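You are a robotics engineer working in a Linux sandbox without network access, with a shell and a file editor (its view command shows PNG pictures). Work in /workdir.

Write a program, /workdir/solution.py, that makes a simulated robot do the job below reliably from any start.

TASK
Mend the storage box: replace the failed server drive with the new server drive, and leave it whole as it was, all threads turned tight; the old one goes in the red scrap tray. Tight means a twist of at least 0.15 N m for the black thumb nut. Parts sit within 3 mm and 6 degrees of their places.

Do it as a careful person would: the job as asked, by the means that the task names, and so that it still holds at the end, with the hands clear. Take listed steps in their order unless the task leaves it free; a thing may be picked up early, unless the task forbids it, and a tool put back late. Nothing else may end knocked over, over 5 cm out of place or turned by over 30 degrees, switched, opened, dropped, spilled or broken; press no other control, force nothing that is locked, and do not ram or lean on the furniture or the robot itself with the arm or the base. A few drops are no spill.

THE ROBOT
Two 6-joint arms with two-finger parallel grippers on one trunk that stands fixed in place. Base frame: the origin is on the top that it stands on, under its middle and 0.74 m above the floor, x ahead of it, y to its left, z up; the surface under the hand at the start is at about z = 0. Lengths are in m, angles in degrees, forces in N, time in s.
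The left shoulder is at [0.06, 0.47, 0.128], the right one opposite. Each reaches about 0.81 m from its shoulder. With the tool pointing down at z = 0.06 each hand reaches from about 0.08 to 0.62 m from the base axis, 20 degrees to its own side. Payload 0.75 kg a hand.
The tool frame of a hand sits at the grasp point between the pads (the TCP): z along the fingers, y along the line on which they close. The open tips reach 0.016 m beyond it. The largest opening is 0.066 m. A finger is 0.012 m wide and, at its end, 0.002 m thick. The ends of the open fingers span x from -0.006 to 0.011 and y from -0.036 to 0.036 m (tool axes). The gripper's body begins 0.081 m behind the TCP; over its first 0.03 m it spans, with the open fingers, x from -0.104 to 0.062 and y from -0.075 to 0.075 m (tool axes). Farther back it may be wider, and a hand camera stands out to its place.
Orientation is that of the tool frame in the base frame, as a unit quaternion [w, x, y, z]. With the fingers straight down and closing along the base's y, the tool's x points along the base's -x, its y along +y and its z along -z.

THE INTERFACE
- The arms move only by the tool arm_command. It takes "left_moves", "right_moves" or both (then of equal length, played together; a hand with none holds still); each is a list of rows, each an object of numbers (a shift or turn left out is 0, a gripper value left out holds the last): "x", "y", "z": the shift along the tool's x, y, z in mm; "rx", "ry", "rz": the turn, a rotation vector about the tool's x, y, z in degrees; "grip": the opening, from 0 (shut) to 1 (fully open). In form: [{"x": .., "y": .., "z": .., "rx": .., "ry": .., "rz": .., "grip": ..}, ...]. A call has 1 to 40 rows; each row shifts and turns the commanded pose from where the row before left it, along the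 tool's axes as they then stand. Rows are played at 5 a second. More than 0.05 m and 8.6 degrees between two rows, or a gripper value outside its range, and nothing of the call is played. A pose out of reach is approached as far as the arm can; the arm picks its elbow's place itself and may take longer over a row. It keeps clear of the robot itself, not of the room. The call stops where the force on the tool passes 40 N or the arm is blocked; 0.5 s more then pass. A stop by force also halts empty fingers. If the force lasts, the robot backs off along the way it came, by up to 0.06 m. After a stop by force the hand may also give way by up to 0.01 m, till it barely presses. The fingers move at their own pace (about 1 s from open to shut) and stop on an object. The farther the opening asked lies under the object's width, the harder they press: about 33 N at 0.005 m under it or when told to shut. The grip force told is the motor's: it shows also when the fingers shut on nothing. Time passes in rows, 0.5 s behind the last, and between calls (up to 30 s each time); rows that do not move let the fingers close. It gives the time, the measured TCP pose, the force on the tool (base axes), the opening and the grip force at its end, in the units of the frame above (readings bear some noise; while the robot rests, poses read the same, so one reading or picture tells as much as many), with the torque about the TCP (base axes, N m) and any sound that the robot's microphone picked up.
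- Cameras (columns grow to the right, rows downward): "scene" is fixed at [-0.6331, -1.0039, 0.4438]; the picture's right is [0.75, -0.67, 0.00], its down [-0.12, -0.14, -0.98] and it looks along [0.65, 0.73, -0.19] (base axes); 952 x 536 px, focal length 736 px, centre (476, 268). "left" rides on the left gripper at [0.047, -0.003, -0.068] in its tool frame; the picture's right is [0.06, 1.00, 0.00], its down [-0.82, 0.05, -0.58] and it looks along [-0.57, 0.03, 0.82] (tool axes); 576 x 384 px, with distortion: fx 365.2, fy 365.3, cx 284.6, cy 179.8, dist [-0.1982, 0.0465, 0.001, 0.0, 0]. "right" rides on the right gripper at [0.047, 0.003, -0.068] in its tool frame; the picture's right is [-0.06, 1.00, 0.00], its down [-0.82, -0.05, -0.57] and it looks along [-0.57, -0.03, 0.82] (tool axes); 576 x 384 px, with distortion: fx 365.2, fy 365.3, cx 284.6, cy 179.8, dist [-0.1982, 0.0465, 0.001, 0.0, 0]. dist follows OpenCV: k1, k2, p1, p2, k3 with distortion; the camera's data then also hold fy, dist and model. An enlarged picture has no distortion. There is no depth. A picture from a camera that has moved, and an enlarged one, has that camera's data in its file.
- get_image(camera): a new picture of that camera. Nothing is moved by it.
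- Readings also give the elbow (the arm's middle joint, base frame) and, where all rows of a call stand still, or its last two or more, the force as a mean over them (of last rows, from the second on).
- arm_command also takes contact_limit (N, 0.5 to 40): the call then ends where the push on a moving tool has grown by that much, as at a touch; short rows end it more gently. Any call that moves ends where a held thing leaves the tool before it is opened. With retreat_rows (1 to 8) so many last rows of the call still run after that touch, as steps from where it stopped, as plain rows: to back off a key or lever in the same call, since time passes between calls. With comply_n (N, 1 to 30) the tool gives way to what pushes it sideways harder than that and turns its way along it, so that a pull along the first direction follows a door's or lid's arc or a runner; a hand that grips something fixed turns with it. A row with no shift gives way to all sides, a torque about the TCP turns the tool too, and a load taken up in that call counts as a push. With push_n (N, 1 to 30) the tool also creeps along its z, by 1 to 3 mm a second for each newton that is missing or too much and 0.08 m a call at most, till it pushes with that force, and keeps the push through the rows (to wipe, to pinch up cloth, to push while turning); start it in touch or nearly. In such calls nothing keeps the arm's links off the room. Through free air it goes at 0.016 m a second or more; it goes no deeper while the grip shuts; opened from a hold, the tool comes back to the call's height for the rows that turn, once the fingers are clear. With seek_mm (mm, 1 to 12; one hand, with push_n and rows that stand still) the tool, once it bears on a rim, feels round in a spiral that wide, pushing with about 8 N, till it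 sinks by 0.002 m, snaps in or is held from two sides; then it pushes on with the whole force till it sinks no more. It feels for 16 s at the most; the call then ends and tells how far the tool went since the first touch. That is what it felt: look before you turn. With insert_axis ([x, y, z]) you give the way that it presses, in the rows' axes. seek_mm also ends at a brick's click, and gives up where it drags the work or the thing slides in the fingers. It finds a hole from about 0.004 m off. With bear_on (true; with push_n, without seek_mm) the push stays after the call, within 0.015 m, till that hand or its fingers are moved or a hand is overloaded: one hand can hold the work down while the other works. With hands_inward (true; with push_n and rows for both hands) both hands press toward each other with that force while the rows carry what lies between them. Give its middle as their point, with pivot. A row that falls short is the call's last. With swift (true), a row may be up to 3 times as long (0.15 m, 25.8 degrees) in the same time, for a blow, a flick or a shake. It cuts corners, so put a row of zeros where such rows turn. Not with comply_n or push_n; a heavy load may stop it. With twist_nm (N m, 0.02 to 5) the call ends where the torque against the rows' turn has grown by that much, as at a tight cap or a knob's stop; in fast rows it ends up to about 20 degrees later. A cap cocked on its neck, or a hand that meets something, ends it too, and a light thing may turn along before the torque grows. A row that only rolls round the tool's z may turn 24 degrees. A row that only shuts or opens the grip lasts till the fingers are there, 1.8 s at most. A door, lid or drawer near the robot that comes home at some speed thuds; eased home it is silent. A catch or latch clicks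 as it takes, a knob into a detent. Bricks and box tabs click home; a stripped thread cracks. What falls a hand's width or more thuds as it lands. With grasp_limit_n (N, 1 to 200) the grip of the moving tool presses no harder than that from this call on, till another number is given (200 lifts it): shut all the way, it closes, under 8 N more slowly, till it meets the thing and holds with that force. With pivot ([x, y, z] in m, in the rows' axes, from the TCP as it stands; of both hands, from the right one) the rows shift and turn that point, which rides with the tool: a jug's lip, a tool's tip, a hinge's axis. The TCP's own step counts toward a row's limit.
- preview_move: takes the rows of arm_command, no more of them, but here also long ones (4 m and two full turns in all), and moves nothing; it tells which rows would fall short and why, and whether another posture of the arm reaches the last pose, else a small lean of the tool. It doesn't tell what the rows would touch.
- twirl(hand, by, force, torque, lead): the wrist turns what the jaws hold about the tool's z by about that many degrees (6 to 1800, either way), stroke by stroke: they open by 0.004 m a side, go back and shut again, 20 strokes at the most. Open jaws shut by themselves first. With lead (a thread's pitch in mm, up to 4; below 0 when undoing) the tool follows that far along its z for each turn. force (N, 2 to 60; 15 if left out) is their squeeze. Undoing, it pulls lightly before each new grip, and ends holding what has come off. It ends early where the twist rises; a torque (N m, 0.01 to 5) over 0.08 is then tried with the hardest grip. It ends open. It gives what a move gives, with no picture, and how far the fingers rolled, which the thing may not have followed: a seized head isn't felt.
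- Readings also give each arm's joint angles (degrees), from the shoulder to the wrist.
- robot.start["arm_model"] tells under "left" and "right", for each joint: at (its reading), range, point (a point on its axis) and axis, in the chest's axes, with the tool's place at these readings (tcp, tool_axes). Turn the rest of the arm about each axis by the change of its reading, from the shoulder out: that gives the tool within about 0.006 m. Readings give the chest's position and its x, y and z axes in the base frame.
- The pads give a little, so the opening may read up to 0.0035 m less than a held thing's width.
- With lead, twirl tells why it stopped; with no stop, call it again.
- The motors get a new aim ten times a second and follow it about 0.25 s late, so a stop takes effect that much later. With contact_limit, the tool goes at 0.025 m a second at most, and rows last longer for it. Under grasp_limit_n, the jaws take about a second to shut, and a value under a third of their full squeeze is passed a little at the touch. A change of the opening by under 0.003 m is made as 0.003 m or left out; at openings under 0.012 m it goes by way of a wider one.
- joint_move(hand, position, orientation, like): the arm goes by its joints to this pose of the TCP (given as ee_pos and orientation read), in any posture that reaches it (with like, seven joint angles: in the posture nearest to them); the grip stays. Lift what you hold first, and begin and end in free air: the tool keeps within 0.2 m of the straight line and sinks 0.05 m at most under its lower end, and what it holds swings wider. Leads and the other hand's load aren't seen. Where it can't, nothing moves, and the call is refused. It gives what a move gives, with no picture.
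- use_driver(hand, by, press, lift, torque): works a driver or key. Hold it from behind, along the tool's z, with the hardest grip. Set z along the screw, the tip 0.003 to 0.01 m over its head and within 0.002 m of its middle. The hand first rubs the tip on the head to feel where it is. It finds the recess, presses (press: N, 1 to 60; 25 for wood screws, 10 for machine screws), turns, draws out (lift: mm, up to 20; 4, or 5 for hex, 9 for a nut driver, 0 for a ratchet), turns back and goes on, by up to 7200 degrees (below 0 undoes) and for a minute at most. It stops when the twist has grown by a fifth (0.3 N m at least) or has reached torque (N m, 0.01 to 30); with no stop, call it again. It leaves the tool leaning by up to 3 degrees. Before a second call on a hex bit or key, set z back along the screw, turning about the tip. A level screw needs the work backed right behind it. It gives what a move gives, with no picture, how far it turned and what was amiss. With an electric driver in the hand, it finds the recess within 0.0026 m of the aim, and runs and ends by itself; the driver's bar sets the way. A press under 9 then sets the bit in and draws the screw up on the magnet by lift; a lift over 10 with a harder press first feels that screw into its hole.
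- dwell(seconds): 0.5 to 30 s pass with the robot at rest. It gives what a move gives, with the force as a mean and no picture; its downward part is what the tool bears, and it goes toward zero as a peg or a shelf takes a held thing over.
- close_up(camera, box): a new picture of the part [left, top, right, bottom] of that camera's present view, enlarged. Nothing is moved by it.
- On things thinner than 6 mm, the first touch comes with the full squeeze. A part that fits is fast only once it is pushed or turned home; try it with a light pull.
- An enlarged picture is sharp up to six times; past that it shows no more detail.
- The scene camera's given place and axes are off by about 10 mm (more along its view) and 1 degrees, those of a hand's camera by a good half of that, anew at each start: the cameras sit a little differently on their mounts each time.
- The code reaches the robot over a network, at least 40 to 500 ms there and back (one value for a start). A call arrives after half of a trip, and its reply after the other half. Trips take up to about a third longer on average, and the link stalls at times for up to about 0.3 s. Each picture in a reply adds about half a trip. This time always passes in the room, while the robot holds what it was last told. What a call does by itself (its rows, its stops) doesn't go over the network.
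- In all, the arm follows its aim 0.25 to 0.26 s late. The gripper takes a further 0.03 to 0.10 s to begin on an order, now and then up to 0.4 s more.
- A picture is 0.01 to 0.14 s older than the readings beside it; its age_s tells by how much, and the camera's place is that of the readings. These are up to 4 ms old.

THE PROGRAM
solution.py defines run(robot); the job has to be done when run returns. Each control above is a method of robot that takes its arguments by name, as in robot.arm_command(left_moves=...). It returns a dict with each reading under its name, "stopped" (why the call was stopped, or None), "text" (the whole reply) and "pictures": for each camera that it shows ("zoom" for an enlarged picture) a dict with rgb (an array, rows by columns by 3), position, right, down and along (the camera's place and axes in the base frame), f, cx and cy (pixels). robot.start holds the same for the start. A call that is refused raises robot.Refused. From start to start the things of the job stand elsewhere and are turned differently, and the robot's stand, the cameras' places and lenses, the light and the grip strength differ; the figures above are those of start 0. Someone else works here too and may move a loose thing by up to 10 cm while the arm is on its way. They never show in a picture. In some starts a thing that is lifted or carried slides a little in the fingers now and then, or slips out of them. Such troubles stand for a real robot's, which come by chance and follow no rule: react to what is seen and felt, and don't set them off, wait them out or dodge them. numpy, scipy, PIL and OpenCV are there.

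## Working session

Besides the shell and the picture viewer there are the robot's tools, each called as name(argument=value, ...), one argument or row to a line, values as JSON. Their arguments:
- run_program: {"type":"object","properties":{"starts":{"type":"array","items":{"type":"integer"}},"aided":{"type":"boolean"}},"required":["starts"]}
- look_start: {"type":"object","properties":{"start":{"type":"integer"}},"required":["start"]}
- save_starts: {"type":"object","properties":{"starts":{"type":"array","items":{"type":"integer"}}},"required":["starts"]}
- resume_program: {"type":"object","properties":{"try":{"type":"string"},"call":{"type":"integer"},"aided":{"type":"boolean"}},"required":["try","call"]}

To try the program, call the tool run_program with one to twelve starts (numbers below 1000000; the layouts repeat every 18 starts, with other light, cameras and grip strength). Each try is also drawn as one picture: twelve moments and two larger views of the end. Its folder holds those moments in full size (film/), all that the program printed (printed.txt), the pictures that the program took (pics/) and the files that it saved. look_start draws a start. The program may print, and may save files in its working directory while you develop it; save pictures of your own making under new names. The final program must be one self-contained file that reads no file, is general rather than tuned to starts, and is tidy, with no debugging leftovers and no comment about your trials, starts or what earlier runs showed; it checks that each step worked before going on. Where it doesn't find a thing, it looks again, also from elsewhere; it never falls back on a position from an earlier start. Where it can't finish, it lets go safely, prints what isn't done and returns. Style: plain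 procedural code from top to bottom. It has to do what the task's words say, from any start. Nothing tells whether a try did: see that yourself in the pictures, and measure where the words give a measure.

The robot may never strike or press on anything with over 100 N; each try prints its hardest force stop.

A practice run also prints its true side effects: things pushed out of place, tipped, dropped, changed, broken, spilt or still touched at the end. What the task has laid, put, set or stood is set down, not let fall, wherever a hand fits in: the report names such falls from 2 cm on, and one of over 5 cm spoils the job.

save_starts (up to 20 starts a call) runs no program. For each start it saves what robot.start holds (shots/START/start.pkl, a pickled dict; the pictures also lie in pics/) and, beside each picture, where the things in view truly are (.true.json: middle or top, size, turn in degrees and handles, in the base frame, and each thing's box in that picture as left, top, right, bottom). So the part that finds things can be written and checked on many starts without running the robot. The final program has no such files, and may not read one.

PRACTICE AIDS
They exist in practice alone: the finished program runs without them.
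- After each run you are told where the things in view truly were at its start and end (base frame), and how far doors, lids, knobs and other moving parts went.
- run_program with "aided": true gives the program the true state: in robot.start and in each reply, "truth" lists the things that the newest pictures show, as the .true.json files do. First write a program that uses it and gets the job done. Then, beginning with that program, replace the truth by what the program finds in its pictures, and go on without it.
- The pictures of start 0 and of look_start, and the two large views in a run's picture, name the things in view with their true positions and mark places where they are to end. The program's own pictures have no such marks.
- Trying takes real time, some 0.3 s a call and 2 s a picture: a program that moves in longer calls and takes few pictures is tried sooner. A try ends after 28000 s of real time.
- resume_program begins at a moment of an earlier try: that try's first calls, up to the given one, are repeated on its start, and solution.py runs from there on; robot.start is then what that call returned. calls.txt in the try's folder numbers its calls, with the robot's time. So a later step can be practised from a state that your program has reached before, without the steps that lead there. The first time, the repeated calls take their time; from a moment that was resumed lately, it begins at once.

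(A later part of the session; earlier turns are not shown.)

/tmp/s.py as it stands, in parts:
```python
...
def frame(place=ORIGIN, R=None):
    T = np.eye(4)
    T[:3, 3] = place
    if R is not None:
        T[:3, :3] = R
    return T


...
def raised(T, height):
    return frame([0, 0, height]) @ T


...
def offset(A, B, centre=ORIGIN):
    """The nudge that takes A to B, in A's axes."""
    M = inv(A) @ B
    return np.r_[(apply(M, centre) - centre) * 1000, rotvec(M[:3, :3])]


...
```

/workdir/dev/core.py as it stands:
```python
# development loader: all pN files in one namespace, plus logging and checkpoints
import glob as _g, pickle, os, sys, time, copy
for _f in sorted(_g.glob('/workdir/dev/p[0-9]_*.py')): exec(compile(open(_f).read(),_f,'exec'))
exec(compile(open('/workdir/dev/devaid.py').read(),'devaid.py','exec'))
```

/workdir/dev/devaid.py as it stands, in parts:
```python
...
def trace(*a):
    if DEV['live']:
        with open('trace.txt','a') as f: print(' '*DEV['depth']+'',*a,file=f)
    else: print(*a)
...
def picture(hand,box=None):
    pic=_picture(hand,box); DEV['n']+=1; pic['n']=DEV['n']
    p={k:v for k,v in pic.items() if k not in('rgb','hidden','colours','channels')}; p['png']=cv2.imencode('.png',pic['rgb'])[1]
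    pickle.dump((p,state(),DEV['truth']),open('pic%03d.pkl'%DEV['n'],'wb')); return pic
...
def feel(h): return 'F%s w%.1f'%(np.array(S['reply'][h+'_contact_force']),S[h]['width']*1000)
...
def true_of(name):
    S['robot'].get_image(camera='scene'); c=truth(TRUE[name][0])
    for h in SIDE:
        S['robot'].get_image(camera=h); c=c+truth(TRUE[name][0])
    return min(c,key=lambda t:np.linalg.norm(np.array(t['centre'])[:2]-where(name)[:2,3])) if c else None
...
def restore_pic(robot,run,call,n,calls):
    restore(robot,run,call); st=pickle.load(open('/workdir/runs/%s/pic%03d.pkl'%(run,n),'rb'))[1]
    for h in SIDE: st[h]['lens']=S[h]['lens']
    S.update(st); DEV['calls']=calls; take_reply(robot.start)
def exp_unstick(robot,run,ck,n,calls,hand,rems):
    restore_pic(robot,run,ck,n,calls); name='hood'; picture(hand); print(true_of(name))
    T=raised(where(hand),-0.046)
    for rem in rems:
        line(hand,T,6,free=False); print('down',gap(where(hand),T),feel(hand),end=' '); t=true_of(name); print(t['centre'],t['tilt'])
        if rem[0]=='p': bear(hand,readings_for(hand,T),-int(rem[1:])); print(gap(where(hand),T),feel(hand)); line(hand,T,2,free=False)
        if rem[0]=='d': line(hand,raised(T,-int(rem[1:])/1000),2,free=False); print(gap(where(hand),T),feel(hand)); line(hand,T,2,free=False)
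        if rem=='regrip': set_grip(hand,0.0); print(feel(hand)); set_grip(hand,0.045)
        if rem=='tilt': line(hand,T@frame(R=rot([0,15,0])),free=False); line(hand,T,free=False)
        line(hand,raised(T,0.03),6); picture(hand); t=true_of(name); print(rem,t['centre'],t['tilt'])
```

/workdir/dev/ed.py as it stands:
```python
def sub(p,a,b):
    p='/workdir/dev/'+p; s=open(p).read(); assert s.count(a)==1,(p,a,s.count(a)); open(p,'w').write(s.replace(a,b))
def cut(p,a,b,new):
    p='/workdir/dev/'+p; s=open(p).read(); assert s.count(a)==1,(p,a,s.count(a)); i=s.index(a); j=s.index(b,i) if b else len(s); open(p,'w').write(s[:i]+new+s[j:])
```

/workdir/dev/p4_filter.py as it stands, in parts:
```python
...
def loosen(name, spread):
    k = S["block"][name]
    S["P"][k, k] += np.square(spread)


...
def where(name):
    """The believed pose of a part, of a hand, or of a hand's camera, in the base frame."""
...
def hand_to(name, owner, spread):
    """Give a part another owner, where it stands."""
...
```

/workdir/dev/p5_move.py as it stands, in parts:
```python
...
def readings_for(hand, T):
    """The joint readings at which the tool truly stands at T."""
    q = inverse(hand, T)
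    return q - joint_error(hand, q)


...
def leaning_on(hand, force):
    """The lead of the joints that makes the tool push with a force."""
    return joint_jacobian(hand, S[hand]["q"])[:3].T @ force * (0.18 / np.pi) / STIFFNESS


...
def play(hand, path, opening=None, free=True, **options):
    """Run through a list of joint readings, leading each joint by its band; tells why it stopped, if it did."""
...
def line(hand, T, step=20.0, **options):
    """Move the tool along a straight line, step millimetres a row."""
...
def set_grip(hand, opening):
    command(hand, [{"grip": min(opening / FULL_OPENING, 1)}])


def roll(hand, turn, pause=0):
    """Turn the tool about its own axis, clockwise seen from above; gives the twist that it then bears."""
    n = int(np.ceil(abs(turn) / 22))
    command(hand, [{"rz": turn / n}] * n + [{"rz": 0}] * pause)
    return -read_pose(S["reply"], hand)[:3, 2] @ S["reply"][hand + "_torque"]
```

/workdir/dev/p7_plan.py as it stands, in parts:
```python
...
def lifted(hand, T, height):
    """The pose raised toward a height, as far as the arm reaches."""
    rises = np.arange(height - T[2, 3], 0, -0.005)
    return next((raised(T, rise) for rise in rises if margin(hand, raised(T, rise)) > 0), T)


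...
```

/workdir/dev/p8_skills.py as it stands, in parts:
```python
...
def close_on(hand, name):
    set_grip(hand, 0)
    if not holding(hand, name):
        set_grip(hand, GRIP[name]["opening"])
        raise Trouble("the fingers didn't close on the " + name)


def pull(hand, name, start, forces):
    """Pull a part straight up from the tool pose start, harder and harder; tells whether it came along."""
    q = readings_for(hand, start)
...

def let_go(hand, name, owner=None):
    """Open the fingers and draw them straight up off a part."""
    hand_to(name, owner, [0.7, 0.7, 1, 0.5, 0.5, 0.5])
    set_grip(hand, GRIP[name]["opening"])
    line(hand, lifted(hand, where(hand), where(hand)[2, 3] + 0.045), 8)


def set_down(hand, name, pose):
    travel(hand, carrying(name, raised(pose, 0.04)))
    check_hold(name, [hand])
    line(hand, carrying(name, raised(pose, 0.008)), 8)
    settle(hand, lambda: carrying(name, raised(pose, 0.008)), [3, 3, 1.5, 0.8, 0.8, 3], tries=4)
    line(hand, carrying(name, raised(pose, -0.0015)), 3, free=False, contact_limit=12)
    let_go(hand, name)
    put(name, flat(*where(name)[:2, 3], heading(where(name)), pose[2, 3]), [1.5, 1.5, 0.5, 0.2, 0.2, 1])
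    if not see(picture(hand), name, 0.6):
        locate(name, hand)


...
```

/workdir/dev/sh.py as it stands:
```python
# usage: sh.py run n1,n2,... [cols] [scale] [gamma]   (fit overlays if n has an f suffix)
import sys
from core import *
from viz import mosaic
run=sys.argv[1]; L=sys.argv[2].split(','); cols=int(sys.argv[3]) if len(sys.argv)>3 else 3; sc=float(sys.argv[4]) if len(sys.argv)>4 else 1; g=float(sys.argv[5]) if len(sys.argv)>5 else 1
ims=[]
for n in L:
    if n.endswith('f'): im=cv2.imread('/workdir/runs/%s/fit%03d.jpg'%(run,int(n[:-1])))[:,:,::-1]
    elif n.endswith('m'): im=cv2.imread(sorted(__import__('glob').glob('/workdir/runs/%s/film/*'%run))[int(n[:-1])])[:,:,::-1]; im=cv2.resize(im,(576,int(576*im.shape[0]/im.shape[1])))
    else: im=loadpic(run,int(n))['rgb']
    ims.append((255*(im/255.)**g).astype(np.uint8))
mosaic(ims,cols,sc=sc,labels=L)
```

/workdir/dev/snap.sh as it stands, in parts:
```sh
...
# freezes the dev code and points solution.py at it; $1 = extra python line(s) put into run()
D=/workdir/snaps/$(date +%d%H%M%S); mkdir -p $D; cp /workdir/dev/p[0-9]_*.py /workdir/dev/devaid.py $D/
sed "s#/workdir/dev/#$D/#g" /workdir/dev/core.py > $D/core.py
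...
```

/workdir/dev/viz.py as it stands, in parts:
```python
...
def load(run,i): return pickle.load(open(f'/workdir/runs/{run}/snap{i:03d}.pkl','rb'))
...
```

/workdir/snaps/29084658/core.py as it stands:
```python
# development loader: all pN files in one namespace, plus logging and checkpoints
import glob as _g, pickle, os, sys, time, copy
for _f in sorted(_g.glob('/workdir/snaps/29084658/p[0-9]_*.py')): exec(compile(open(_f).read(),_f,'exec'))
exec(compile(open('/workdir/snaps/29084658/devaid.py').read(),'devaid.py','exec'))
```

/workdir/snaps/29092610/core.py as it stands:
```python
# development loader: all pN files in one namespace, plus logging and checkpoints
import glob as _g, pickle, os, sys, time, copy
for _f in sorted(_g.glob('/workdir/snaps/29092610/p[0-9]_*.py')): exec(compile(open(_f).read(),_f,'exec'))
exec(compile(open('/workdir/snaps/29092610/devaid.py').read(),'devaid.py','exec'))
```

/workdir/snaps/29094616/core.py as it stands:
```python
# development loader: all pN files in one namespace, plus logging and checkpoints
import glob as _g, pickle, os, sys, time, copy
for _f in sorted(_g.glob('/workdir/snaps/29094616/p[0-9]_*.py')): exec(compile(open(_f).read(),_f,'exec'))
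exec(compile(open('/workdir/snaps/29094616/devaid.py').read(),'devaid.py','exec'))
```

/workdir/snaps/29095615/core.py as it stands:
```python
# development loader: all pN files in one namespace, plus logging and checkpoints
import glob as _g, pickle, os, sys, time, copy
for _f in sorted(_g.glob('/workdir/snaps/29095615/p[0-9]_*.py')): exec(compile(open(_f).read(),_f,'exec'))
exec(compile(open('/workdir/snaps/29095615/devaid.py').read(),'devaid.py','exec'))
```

resume_program(
  try="045_start57",
  call=281,
  aided=true,
)

```text
start 57: the program ran to its end; ended at 602 s after 79 calls; force stops 0; side effects: wj nas hood is still touched; picture: runs/048_start57/film.png
truly, at the start (base frame, m): storage box chassis middle [0.113, 0.199, 0.079], turned -82.0 degrees; storage box hood middle [0.113, 0.199, 0.125], turned -82.0 degrees; new server drive middle [0.258, -0.045, 0.054], turned -90.0 degrees; black thumb nut middle [0.1, 0.288, 0.158], turned -82.0 degrees; black thumb nut middle [0.125, 0.11, 0.158], turned -82.0 degrees; scrap tray top [0.33, 0.337, 0.004], turned -89.0 degrees; red scrap tray middle [0.33, 0.337, 0.018], turned -89.0 degrees; leaflet middle [0.461, -0.166, 0.133], turned -75.0 degrees
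truly, at the end (base frame, m): storage box chassis middle [0.113, 0.199, 0.079], turned -82.0 degrees; orange clamp bar middle [0.113, 0.199, 0.123], turned -82.0 degrees; fan bridge middle [0.113, 0.199, 0.139], turned -82.0 degrees; storage box hood middle [0.501, 0.494, 0.088], turned 91.0 degrees; server drive middle [0.105, 0.253, 0.066], turned -82.0 degrees; server drive middle [0.11, 0.217, 0.066], turned -82.0 degrees; new server drive middle [0.258, -0.045, 0.054], turned -90.0 degrees; server drive middle [0.12, 0.146, 0.066], turned -82.0 degrees; black thumb nut middle [0.365, 0.553, 0.008], turned 71.0 degrees; black thumb nut middle [0.287, 0.695, 0.008], turned 78.0 degrees; failed server drive middle [0.115, 0.181, 0.066], turned -82.0 degrees; scrap tray top [0.33, 0.337, 0.004], turned -89.0 degrees; red scrap tray middle [0.33, 0.337, 0.018], turned -89.0 degrees; leaflet middle [0.461, -0.166, 0.133], turned -75.0 degrees
{'name': 'storage box hood', 'centre': [0.502, 0.493, 0.104], 'size': [0.22, 0.104, 0.112], 'yaw': 91.0, 'tilt': 9, 'foot_top_z': [0.04, 0.168]}
down [ 1.9 -0.5  1.4 -0.  -0.3  0.1] F[ 4.2  0.7 -0.8] w44.6 [0.507, 0.493, 0.06] 4
none [0.501, 0.493, 0.088] 9
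down [-0.5 -0.4  1.7  0.  -0.2  0. ] F[ 1.3  1.  -2. ] w44.6 [0.504, 0.493, 0.06] 5
F[ 2.9  0.8 -0.6] w14.9
regrip [0.501, 0.494, 0.088] 8
down [-0.  -0.6  2.3  0.1 -0.2  0. ] F[ 2.1  0.3 -2.4] w44.9 [0.505, 0.493, 0.061] 5
[-0.1 -1.  -0.7  0.1 -0.3 -0.1] F[ 0.5 -0.1 -2.4] w44.9
d3 [0.5, 0.492, 0.089] 10
down [ 1.  -0.9  2.1  0.  -0.5 -0.2] F[ 3.9  0.7 -1.8] w44.9 [0.506, 0.492, 0.06] 5
[-0.2 -0.9 -2.9  0.  -0.5 -0.1] F[ 0.8 -0.4 -0.9] w44.9
d6 [0.501, 0.493, 0.086] 10
down [-0.5  0.9  2.7  0.2 -0.2 -0.2] F[-3.8 -0.2 -4. ] w44.9 [0.503, 0.494, 0.061] 6
[-3.5  0.1 -8.4  0.2  1.2 -0.1] F[0.7 0.7 0.7] w44.6
p12 [0.499, 0.493, 0.088] 10
down [ 1.7 -0.2  2.3  0.1 -0.5 -0.1] F[ 1.5 -0.1 -2.5] w44.9 [0.506, 0.493, 0.061] 5
tilt [0.502, 0.494, 0.088] 7
down [ 0.3  0.2  3.4  0.  -0.5 -0. ] F[-1.2 -1.  -2.7] w44.9 [0.504, 0.494, 0.062] 6
[-4.7  0.2 -8.2  0.1  1.3 -0.1] F[-0.3 -0.7  8.5] w44.6
p20 [0.501, 0.494, 0.088] 9
```

```bash
cd /workdir/dev; cat > /tmp/e.py <<'EOF'
from ed import *
sub('devaid.py',"        if rem=='regrip': set_grip(hand,0.0); print","""        if rem[0] in 'xy':
            D=raised(T,-0.008); line(hand,D,3,free=False); d=np.eye(3)['xy'.index(rem[0])]*int(rem[1:])/1000
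            line(hand,D@frame(d),3,free=False); print(feel(hand),end=' '); line(hand,D@frame(-d),3,free=False); print(feel(hand)); line(hand,D,3,free=False)
        if rem[0]=='z':
            D=raised(T,-0.008); line(hand,D,3,free=False); roll(hand,int(rem[1:])); roll(hand,-int(rem[1:]))
        if rem=='regrip': set_grip(hand,0.0); print""")
EOF
PYTHONPATH=. python3 /tmp/e.py; ./snap.sh "exp_unstick(robot,'045_start57',257,69,281,'left',['x10','y10','z30','x20'])"
```

```text
/workdir/snaps/29095812
```

resume_program(
  try="045_start57",
  call=281,
  aided=true,
)

```text
start 57: the program ran to its end; ended at 600 s after 55 calls; force stops 0; side effects: none; picture: runs/049_start57/film.png
truly, at the start (base frame, m): storage box chassis middle [0.113, 0.199, 0.079], turned -82.0 degrees; storage box hood middle [0.113, 0.199, 0.125], turned -82.0 degrees; new server drive middle [0.258, -0.045, 0.054], turned -90.0 degrees; black thumb nut middle [0.1, 0.288, 0.158], turned -82.0 degrees; black thumb nut middle [0.125, 0.11, 0.158], turned -82.0 degrees; scrap tray top [0.33, 0.337, 0.004], turned -89.0 degrees; red scrap tray middle [0.33, 0.337, 0.018], turned -89.0 degrees; leaflet middle [0.461, -0.166, 0.133], turned -75.0 degrees
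truly, at the end (base frame, m): storage box chassis middle [0.113, 0.199, 0.079], turned -82.0 degrees; orange clamp bar middle [0.113, 0.199, 0.123], turned -82.0 degrees; fan bridge middle [0.113, 0.199, 0.139], turned -82.0 degrees; storage box hood middle [0.517, 0.493, 0.056], turned 90.0 degrees; server drive middle [0.105, 0.253, 0.066], turned -82.0 degrees; server drive middle [0.11, 0.217, 0.066], turned -82.0 degrees; new server drive middle [0.258, -0.045, 0.054], turned -90.0 degrees; server drive middle [0.12, 0.146, 0.066], turned -82.0 degrees; black thumb nut middle [0.365, 0.553, 0.008], turned 71.0 degrees; black thumb nut middle [0.287, 0.695, 0.008], turned 78.0 degrees; failed server drive middle [0.115, 0.181, 0.066], turned -82.0 degrees; scrap tray top [0.33, 0.337, 0.004], turned -89.0 degrees; red scrap tray middle [0.33, 0.337, 0.018], turned -89.0 degrees; leaflet middle [0.461, -0.166, 0.133], turned -75.0 degrees
{'name': 'storage box hood', 'centre': [0.502, 0.493, 0.104], 'size': [0.22, 0.104, 0.112], 'yaw': 91.0, 'tilt': 9, 'foot_top_z': [0.04, 0.168]}
down [ 1.7 -0.9  1.3 -0.  -0.4  0. ] F[ 1.9  0.3 -1.7] w44.6 [0.507, 0.492, 0.06] 4
F[-3.4  0.2 -1.6] w44.6 F[ 0.8 -0.9 -0.5] w44.6
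x10 [0.511, 0.493, 0.056] 0
down [-0.5 -0.7  4.   0.  -0.3 -0. ] F[-2.6 -0.1 -0.4] w44.6 [0.511, 0.493, 0.056] 0
F[-1.5  0.1 -1.9] w44.6 F[-4.8 -0.3 -1. ] w44.6
y10 [0.517, 0.493, 0.056] 0
down [-1.1  0.2  2.1 -0.  -0.1 -0.2] F[-3.6 -0.6 -1.6] w44.6 [0.517, 0.493, 0.056] 0
z30 [0.517, 0.493, 0.056] 0
down [ 0.5 -0.1  2.6 -0.  -0.   0.2] F[-0.4 -0.1  0. ] w44.6 [0.517, 0.493, 0.056] 0
F[-3.3 -0.1 -1.2] w44.6 F[ 0.4  0.3 -0.1] w44.6
x20 [0.517, 0.493, 0.056] 0
```

```bash
cd /workdir/dev; cat > /tmp/e.py <<'EOF'
from ed import *
sub('p8_skills.py','''    set_grip(hand, GRIP[name]["opening"])
    line(hand, lifted(hand, where(hand), where(hand)[2, 3] + 0.045), 8)
''','''    set_grip(hand, GRIP[name]["opening"])
    if name == "hood":  # a pad can catch on the handle; sliding along that frees it
        shifts = np.outer(np.sin(np.linspace(0, 2 * np.pi, 13)), 0.014 * where(name)[:3, 0])
        play(hand, [readings_for(hand, frame(shift) @ raised(where(hand), -0.001)) for shift in shifts], free=False)
    line(hand, lifted(hand, where(hand), where(hand)[2, 3] + 0.045), 8)
''')
EOF
PYTHONPATH=. python3 /tmp/e.py; cat >> devaid.py <<'EOF'
def exp_unstick2(robot):
    restore_pic(robot,'045_start57',257,68,278); let_go('left','hood'); print(true_of('hood')); see(picture('left'),'hood',0.6)
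EOF
./snap.sh "exp_unstick2(robot)"
```

```text
/workdir/snaps/29095946
```

resume_program(
  try="045_start57",
  call=278,
  aided=true,
)

```text
start 57: the program ran to its end; ended at 542 s after 7 calls; force stops 0; side effects: wj nas hood is still touched; picture: runs/050_start57/film.png
truly, at the start (base frame, m): storage box chassis middle [0.113, 0.199, 0.079], turned -82.0 degrees; storage box hood middle [0.113, 0.199, 0.125], turned -82.0 degrees; new server drive middle [0.258, -0.045, 0.054], turned -90.0 degrees; black thumb nut middle [0.1, 0.288, 0.158], turned -82.0 degrees; black thumb nut middle [0.125, 0.11, 0.158], turned -82.0 degrees; scrap tray top [0.33, 0.337, 0.004], turned -89.0 degrees; red scrap tray middle [0.33, 0.337, 0.018], turned -89.0 degrees; leaflet middle [0.461, -0.166, 0.133], turned -75.0 degrees
truly, at the end (base frame, m): storage box chassis middle [0.113, 0.199, 0.079], turned -82.0 degrees; orange clamp bar middle [0.113, 0.199, 0.123], turned -82.0 degrees; fan bridge middle [0.113, 0.199, 0.139], turned -82.0 degrees; storage box hood middle [0.505, 0.493, 0.094], turned 91.0 degrees; server drive middle [0.105, 0.253, 0.066], turned -82.0 degrees; server drive middle [0.11, 0.217, 0.066], turned -82.0 degrees; new server drive middle [0.258, -0.045, 0.054], turned -90.0 degrees; server drive middle [0.12, 0.146, 0.066], turned -82.0 degrees; black thumb nut middle [0.365, 0.553, 0.008], turned 71.0 degrees; black thumb nut middle [0.287, 0.695, 0.008], turned 78.0 degrees; failed server drive middle [0.115, 0.181, 0.066], turned -82.0 degrees; scrap tray top [0.33, 0.337, 0.004], turned -89.0 degrees; red scrap tray middle [0.33, 0.337, 0.018], turned -89.0 degrees; leaflet middle [0.461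, -0.166, 0.133], turned -75.0 degrees
{'name': 'storage box hood', 'centre': [0.505, 0.494, 0.094], 'size': [0.22, 0.104, 0.112], 'yaw': 91.0, 'tilt': 11, 'foot_top_z': [0.02, 0.168]}
```

```bash
cd /workdir/dev; cat > /tmp/e.py <<'EOF'
from ed import *
cut('p8_skills.py','def let_go','def set_down','''def unhook(hand, name):
    """Open the fingers by stages; a pad that has caught on the handle and drags it along is scraped off lengthwise."""
    for opening, force in ((0.03, 8), (0.042, 12), (0.054, 16), (0.066, 20)):
        before = where(name)
        set_grip(hand, opening)
        loosen(name, [1, 5, 0.5, 0.5, 0.5, 1])
        dragged = not see(picture(hand), name, 0.6) or abs(offset(before, where(name), [0, 0, 0.1])[1]) > 3.5
        trace('unhook', offset(before, where(name), [0, 0, 0.1]))
        if not dragged:
            return
        T, shifts = where(hand), np.outer(np.sin(np.linspace(0, 2 * np.pi, 13)), 0.014 * before[:3, 0])
        path = [readings_for(hand, frame(shift) @ T) + leaning_on(hand, [0, 0, -force]) for shift in shifts]
        play(hand, path + [readings_for(hand, T)], free=False)
        loosen(name, [8, 3, 0.5, 0.5, 0.5, 2])
        see(picture(hand), name, 0.6)


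def let_go(hand, name, owner=None):
    """Open the fingers and draw them straight up off a part."""
    hand_to(name, owner, [0.7, 0.7, 1, 0.5, 0.5, 0.5])
    if name == "hood":
        unhook(hand, name)
    set_grip(hand, max(GRIP[name]["opening"], S[hand]["width"]))
    line(hand, lifted(hand, where(hand), where(hand)[2, 3] + 0.045), 8)


''')
EOF
PYTHONPATH=. python3 /tmp/e.py; ./snap.sh "exp_unstick2(robot)"
```

```text
/workdir/snaps/29100812
```

resume_program(
  try="045_start57",
  call=278,
  aided=true,
)

```text
start 57: the program ran to its end; ended at 550 s after 16 calls; force stops 0; side effects: none; picture: runs/051_start57/film.png
truly, at the start (base frame, m): storage box chassis middle [0.113, 0.199, 0.079], turned -82.0 degrees; storage box hood middle [0.113, 0.199, 0.125], turned -82.0 degrees; new server drive middle [0.258, -0.045, 0.054], turned -90.0 degrees; black thumb nut middle [0.1, 0.288, 0.158], turned -82.0 degrees; black thumb nut middle [0.125, 0.11, 0.158], turned -82.0 degrees; scrap tray top [0.33, 0.337, 0.004], turned -89.0 degrees; red scrap tray middle [0.33, 0.337, 0.018], turned -89.0 degrees; leaflet middle [0.461, -0.166, 0.133], turned -75.0 degrees
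truly, at the end (base frame, m): storage box chassis middle [0.113, 0.199, 0.079], turned -82.0 degrees; orange clamp bar middle [0.113, 0.199, 0.123], turned -82.0 degrees; fan bridge middle [0.113, 0.199, 0.139], turned -82.0 degrees; storage box hood middle [0.516, 0.485, 0.056], turned 92.0 degrees; server drive middle [0.105, 0.253, 0.066], turned -82.0 degrees; server drive middle [0.11, 0.217, 0.066], turned -82.0 degrees; new server drive middle [0.258, -0.045, 0.054], turned -90.0 degrees; server drive middle [0.12, 0.146, 0.066], turned -82.0 degrees; black thumb nut middle [0.365, 0.553, 0.008], turned 71.0 degrees; black thumb nut middle [0.287, 0.695, 0.008], turned 78.0 degrees; failed server drive middle [0.115, 0.181, 0.066], turned -82.0 degrees; scrap tray top [0.33, 0.337, 0.004], turned -89.0 degrees; red scrap tray middle [0.33, 0.337, 0.018], turned -89.0 degrees; leaflet middle [0.461, -0.166, 0.133], turned -75.0 degrees
{'name': 'storage box hood', 'centre': [0.516, 0.485, 0.056], 'size': [0.22, 0.104, 0.112], 'yaw': 92.0, 'tilt': 0, 'foot_top_z': [0.0, 0.112]}
```

```bash
cd /workdir; cut -c1-150 runs/051_start57/trace.txt
```

```text
 > let_go left hood #278
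  pic 1 l hood 1.00 n96 e1.00 [-0.   7.7 -2.1  2.6  0.3  0.2] 
  unhook [-0.2  7.  -1.9  2.3  0.3  0.1]
  pic 2 l hood 1.00 n95 e1.00 [-7.9 -4.1 -2.1 -1.1 -0.  -0.3] 
  pic 3 l hood 1.00 n116 e1.00 [ 0.7  7.6 -0.6 -0.6 -0.   1.9] 
  unhook [ 0.4  6.3 -0.5 -0.5 -0.   1.8]
  pic 4 l hood 1.00 n115 e1.00 [ 0.1 -1.5 -0.5 -0.3 -0.1 -0.4] 
  pic 5 l hood 1.00 n127 e1.00 [ 0.2 -0.1 -0.3 -0.1 -0.  -0. ] 
  unhook [ 0.1 -0.1 -0.2 -0.1 -0.  -0. ]
  = line left (535 499 144 y-90 t1) -> None [ 2.5  0.4 -3.6] F[3.6 0.2 1. ] w53.8 #290
 pic 6 l hood 1.00 n123 e1.00 [-0.1 -1.7 -0.  -0.3 -0.   0.1] 
```

```bash
cd /workdir/dev; sed -i 's/((0.03, 8), (0.042, 12), (0.054, 16), (0.066, 20))/((0.03, 12), (0.042, 15), (0.054, 18), (0.066, 20))/' p8_skills.py; cat t_crop.py; grep -A22 'STOPPED.*left the tool' ../runs/045_start66/trace.txt | cut -c1-150 | head -60
```

```text
# t_crop.py name half gamma cols run:n ...  crops round the believed (or true, with T prefix) place of a part
import sys
from core import *
from viz import mosaic
name,half,g,cols=sys.argv[1],float(sys.argv[2]),float(sys.argv[3]),int(sys.argv[4]); ims=[]; L=[]
for a in sys.argv[5:]:
    run,n,*at=a.split(':'); p=loadpic(run,int(n)); c=apply(where(name),lattice(MODEL[name],1).mean(0)) if not at else np.array(eval(at[0]))
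    Q=apply(p['eye'],c); u=project(p,Q); h=int(p['f']*half/Q[2])
    im=cv2.getRectSubPix(p['rgb'],(2*h,2*h),tuple(map(float,u))); im=cv2.resize(im,(300,300),interpolation=cv2.INTER_CUBIC)
    ims.append((255*(im/255.)**g).astype(np.uint8)); L.append(run[-2:]+':'+n)
mosaic(ims,cols,sc=1,labels=L)
   [249 STOPPED] stopped in row 13 (right hand): the held thing left the tool; the commanded pose is now the measured one
   [249 arm_command] heard: thud | stopped in row 13 (right hand): the held thing left the tool; the commanded pose is now the measured one
 TROUBLE the right nut has slipped out of the fingers
 TRUTH trouble chassis[4 1 0] hood[ 3  1 -1] tray[ 1  2 -1] new drive[11  3  0] left nut[-2  6  0] right nut[48 34 -3] TILT90 at [0.265, -0.382, 0.011
 > free_hands #250
  = travel right (260 -460 320 y-177 t0) -> None [-1.6  1.3 -0.1] F[-0.1  1.3 -0.4] w65.7 #252
 ==== STEP 3 undoing the right nut #252 t537
 > locate right nut #252
  = travel right (327 -356 173 y-20 t15) -> None [ 0.2 -3.7 -3.3] F[ 3.   0.9 -0.6] w65.7 #253
  pic 61 r right nut 0.00 n0 e0.10 [ 0.  0.  0. -0. -0. -0.] REJECTED
  = travel right (261 -300 158 y140 t5) -> None [-0.  -0.2 -0.9] F[-0.5  0.8 -2.2] w65.7 #255
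  pic 62 r right nut 0.00 n0 e0.09 [-1.6  0.4  0.   0.   0.   0. ] REJECTED
  > identify right nut . 0 #256
   pic 61 r right nut 0.50 n17 e0.54 [-1.   1.2  0.1 -0.  -0.   0. ] REJECTED
   pic 62 r right nut 0.47 n16 e0.51 [-1.2 -0.2 -0.  -0.   0.   0. ] REJECTED
   pic 61 r right nut 0.50 n17 e0.53 [ 1.2  1.1  0.1 -0.   0.  -0. ] REJECTED
   pic 62 r right nut 0.51 n17 e0.53 [-0.1  1.1  0.   0.   0.   0. ] REJECTED
   pic 61 r right nut 0.57 n19 e0.60 [-1.5  0.6  0.1 -0.  -0.   0. ] REJECTED
   pic 62 r right nut 0.56 n19 e0.58 [-0.8 -0.5  0.1 -0.   0.   0. ] REJECTED
  = travel right (260 -460 320 y-177 t0) -> None [-1.8 -0.2  1.1] F[-1.1 -0.8 -1.7] w65.7 #257
  > survey #257
  > identify right nut . 0 #307
   pic 61 r right nut 0.48 n16 e0.53 [ 1.8  3.9  0.1  0.  -0.  -0. ] REJECTED
```

```bash
cd /workdir/dev; grep -n 'nut' ../runs/043_start57/trace.txt | grep -E 'pic|TRUTH trouble' | sed -n '1,400p' | grep -A12 'TRUTH trouble' | head -40 | cut -c1-220; python3 t_crop.py 'right nut' 0.022 0.5 4 045_start66:61:0.269,-0.381,0.011 045_start66:62:0.269,-0.381,0.011
```

```text
172: TRUTH trouble chassis[7 6 0] hood[ 9  6 -1] tray[ 4  5 -1] new drive[8 3 0] left nut[26 11 -1] TILT180 at [0.346, 0.546, 0.008] right nut[9 6 1]
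179:  pic 47 l left nut 0.97 n34 e0.95 [-22.7  -2.8  -0.5   0.1   0.1  -0.2] 
191:  pic 49 l right nut 0.88 n56 e0.87 [-0.  -0.1  0.   0.   0.  -0. ] 
195:  pic 50 l right nut 0.91 n68 e0.90 [-0.  -0.1  0.   0.   0.  -0. ] 
199:  pic 51 l right nut 0.89 n79 e0.87 [-0.1 -0.1 -0.1  0.   0.   0. ] 
201: pic 52 l right nut 0.84 n75 e0.79 [-0.1 -0.1 -0.   0.   0.   0. ] 
205: pic 53 l right nut 0.87 n78 e0.84 [ 0.   0.1 -0.   0.   0.   0. ] 
209: pic 54 l right nut 0.83 n74 e0.80 [ 0.  0. -0. -0.  0.  0.] 
213: pic 55 l right nut 0.83 n75 e0.80 [ 0.1  0.  -0.   0.   0.   0. ] 
217: pic 56 l right nut 0.84 n78 e0.81 [ 0.  0. -0.  0.  0.  0.] 
221: pic 57 l right nut 0.85 n77 e0.83 [0. 0. 0. 0. 0. 0.] 
231: pic 58 l right nut 0.87 n79 e0.84 [ 0.  0. -0.  0.  0.  0.] 
241: pic 59 l right nut 0.87 n79 e0.85 [ 0.  0. -0.  0.  0.  0.] 
--
555: TRUTH trouble chassis[5 4 1] hood[ 4  5 -1] bridge[5 4 0] bar[  5   4 -35] at [0.326, 0.155, 0.042] tray[ 4  4 -1] old drive[ 5  4 -1] new drive[5 4 1] left nut[ 5  5 -1] TILT180 right nut[ 4  5 -1]
778: TRUTH trouble chassis[4 5 1] hood[73 -1 -1] at [0.198, 0.703, 0.056] bridge[4 6 1] bar[4 6 1] TILT180 tray[ 4  4 -1] old drive[ 4  5 -1] new drive[4 5 1] left nut[ 5  5 -1] TILT180 right nut[ 4  5 -1]
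860:    pic 170 l left nut 0.95 n33 e0.91 [ 0.2 -0.7 -0.2 -0.1  0.   0. ] 
862:   > pick left left nut (0 0 20 y180 t0) #578
866:     pic 171 l left nut 0.95 n58 e0.91 [-0.1 -0.5 -0.4 -0.  -0.   6.6] 
869:     pic 172 l left nut 0.95 n71 e0.89 [ 0.8 -0.1 -1.7 -0.   0.  -3.1] 
872:     pic 173 l left nut 0.83 n73 e0.79 [ 0.5  0.1 -1.2 -0.   0.1 -1.5] 
875:     pic 174 l left nut 0.89 n43 e0.85 [ 0.6  0.2 -1.   0.  -0.2 -0.4] 
876:     pic 174 l left nut 0.89 n43 e0.84 [ 0.7  0.2 -1.2  0.  -0.7 -0. ] 
880:   pic 175 l left nut 0.86 n42 e0.75 [ 0.2  0.  -0.4  0.  -0.6 -0.1] 
881:   pic 175 l left nut 0.86 n40 e0.73 [ 0.3  0.  -0.6  0.  -1.  -0. ] 
893:   pic 176 l left nut 0.81 n39 e0.72 [ 0.1  0.  -0.2 -0.  -0.3 -0. ] 
894:   pic 176 l left nut 0.78 n37 e0.71 [ 0.1  0.  -0.2 -0.1 -0.4 -0. ] 
905:   pic 177 l left nut 0.83 n40 e0.74 [ 0.   0.  -0.1 -0.  -0.  -0. ] 
--
946: TRUTH trouble chassis[4 6 1] hood[5 6 1] tray[ 3  4 -1] old drive[ 4  5 -1] left nut[ 5  6 -1] TILT177 right nut[ 4  4 -1]
953:    pic 180 l left nut 0.90 n43 e0.86 [ 0.2  0.  -1.5 -0.   0.6 -0. ] 
954:    pic 180 l left nut 0.90 n43 e0.87 [ 0.3  0.1 -1.6 -0.   1.1  0. ] 
961:   pic 181 l left nut 0.93 n58 e0.88 [-0.6  0.4 -2.  -0.   0.1 -0. ] 
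970:    pic 182 l left nut 0.94 n32 e0.91 [-0.3 -0.6 -0.2 -0.1  0.   0. ] 
972:   > pick left left nut (0 0 20 y180 t0) #671
976:     pic 183 l left nut 0.95 n58 e0.90 [ 0.2  0.2 -0.9 -0.   0.   0. ] 
979:     pic 184 l left nut 0.94 n71 e0.89 [ 0.8  0.  -0.9 -0.1  0.1 -0. ] 
982:     pic 185 l left nut 0.83 n74 e0.78 [ 0.8 -0.  -0.8 -0.1  0.1  0. ] 
985:     pic 186 l left nut 0.90 n43 e0.85 [ 0.5  0.3 -0.7 -0.  -0.3 -0. ] 
986:     pic 186 l left nut 0.92 n44 e0.89 [ 0.5  0.3 -0.9  0.  -0.9  0. ] 
```

```bash
cd /workdir/dev; python3 t_crop.py 'left nut' 0.02 0.45 4 045_start66:61:0.269,-0.381,0.011 045_start66:62:0.269,-0.381,0.011 043_start57:170 043_start57:171 043_start57:172 045_start59:150 045_start59:151 045_start59:152 2>&1 | tail -3; grep 'left nut' ../runs/045_start59/trace.txt | grep pic | tail -22 | head -8 | cut -c1-60
```

```text
 pic 46 l left nut 0.82 n91 e0.80 [-0.  -0.  -0.1  0.   0.  
   pic 47 l left nut 0.98 n62 e0.97 [ 0.8  0.4  0.4 -0.1  0.
   pic 47 l left nut 0.97 n63 e0.94 [ -1.9   0.5   2.5  -0.2
  pic 48 l left nut 0.98 n70 e0.98 [-0.8  0.8  2.   0.1 -0.1
    pic 146 l left nut 0.99 n35 e0.98 [-0.4  0.6 -0.1 -0.   
   > pick left left nut (0 0 20 y180 t0) #525
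     pic 147 l left nut 1.00 n63 e0.99 [-0.8 -0.9 -0.1  0.  
     pic 148 l left nut 0.99 n86 e0.99 [-0.1  0.1  0.2  0.  
```

View /workdir/pics/a.png

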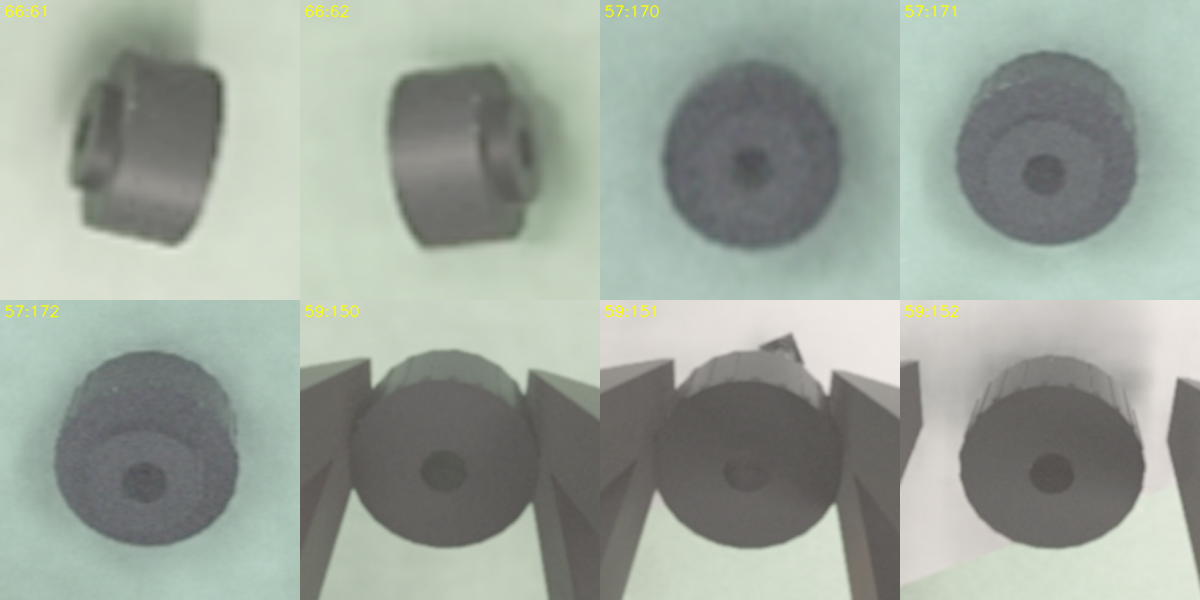

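```bash
cd /workdir/dev
grep -E 'pic .* bar ' ../runs/043_start57/trace.txt | grep -v REJ | sed -n '8,26p' | cut -c1-60; python3 - <<'EOF'
import pickle,glob
for f in sorted(glob.glob('/workdir/runs/044*/cases.pkl')):
    for n,first,t in pickle.load(open(f,'rb')): print(f.split('/')[-2],n,first,t and (t['centre'],t['tilt'],t['yaw']))
EOF
```

```text
  pic 83 l bar 1.00 n136 e1.00 [-0.9 -0.   1.5 -0.1  0.1 -0.
   pic 106 l bar 1.00 n168 e1.00 [-0.2  1.6 -0.1  0.3 -0.  -
    pic 107 l bar 1.00 n130 e1.00 [-0.1 -0.8  0.7 -0.1  0.  
    pic 108 l bar 1.00 n151 e1.00 [-0.6 -0.3  0.2 -0.   0.1 
    pic 109 l bar 1.00 n156 e1.00 [-0.2 -0.1  0.1 -0.   0.1 
    pic 110 l bar 0.98 n120 e0.83 [ 0.8 -1.3 -0.2  0.1  0.1 
    pic 110 l bar 0.99 n123 e0.92 [ 1.6 -1.3 -0.4  0.1  0.3 
   pic 111 l bar 1.00 n94 e1.00 [-2.7 22.2 -0.1  0.  -0.   7
    pic 112 l bar 1.00 n128 e1.00 [-1.7  0.2 -0.3  0.   0.2 
    pic 113 l bar 1.00 n151 e1.00 [-1.   0.2 -0.3  0.   0.2 
    pic 114 l bar 0.99 n153 e1.00 [-1.   0.   0.2 -0.   0.3 
    pic 115 l bar 0.99 n121 e0.99 [ 0.2 -1.   0.   0.   0.2 
    pic 115 l bar 0.99 n120 e0.99 [ 0.5 -1.  -0.  -0.   0.3 
  pic 116 l bar 0.89 n109 e0.81 [ 0.6 -0.2 -3.5  0.   1.4 -0
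  pic 117 r bar 0.74 n26 e0.76 [ 2.3 -0.8 -2.1 -0.1  0.1 -0.
  pic 116 l bar 0.91 n111 e0.84 [ 1.4 -0.2 -3.8 -0.   1.5 -0
  pic 117 r bar 0.76 n27 e0.79 [ 1.8 -0.6 -1.1 -0.2  0.2 -0.
  pic 118 l bar 0.86 n106 e0.76 [-0.2 -0.1 -0.2 -0.  -0.2 -0
  pic 119 r bar 0.79 n27 e0.82 [ 0.5 -0.  -0.5 -0.1  0.1 -0.
044_start72 left nut 47 ([0.409, 0.252, 0.008], 0, 79.0)
044_start72 right nut 83 ([-0.011, -0.136, 0.008], 180, 108.0)
044_start72 hood 112 ([0.383, 0.256, 0.075], 9, -38.0)
044_start72 bridge 141 ([0.372, 0.202, 0.106], 10, -49.0)
044_start72 bar 170 ([0.425, -0.608, 0.007], 0, -16.0)
044_start72 old drive 202 ([0.158, -0.016, 0.107], 27, -76.0)
044_start73 left nut 47 ([0.188, 0.144, 0.011], 90, -116.0)
044_start73 right nut 83 ([0.124, -0.34, 0.011], 90, 20.0)
044_start73 hood 114 ([0.31, -0.643, 0.056], 0, 0.0)
044_start73 bridge 144 ([0.059, -0.066, 0.009], 0, -104.0)
044_start73 bar 173 ([0.277, -0.087, 0.007], 0, 101.0)
044_start76 left nut 47 ([0.522, 0.039, 0.011], 90, 63.0)
044_start76 right nut 83 ([0.02, -0.322, 0.011], 90, 152.0)
044_start76 hood 112 ([0.284, -0.459, 0.052], 90, 159.0)
044_start76 bridge 141 ([0.221, -0.031, 0.139], 0, -152.0)
044_start78 left nut 47 ([0.317, 0.213, 0.008], 0, 78.0)
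044_start78 right nut 83 ([0.272, -0.351, 0.008], 0, -165.0)
044_start79 left nut 47 ([0.228, 0.128, 0.008], 180, -167.0)
044_start79 right nut 83 ([0.486, -0.622, 0.008], 0, 20.0)
044_start80 left nut 47 ([0.527, 0.216, 0.008], 0, 53.0)
044_start80 right nut 83 ([0.529, -0.443, 0.008], 0, -4.0)
044_start80 hood 112 ([0.247, -0.067, 0.134], 0, -60.0)
```

```bash
cd /workdir/dev; python3 sh.py 043_start57 112,113,111 3 0.7 0.7; cp ../pics/a.png /tmp/1.png; python3 sh.py 045_start57 70,71,72 3 0.7 0.9; python3 - <<'EOF'
import cv2,numpy as np
a,b=cv2.imread('/tmp/1.png'),cv2.imread('/workdir/pics/a.png'); cv2.imwrite('/workdir/pics/a.png',np.vstack([a,b]))
EOF
```

```text
(no output)
```

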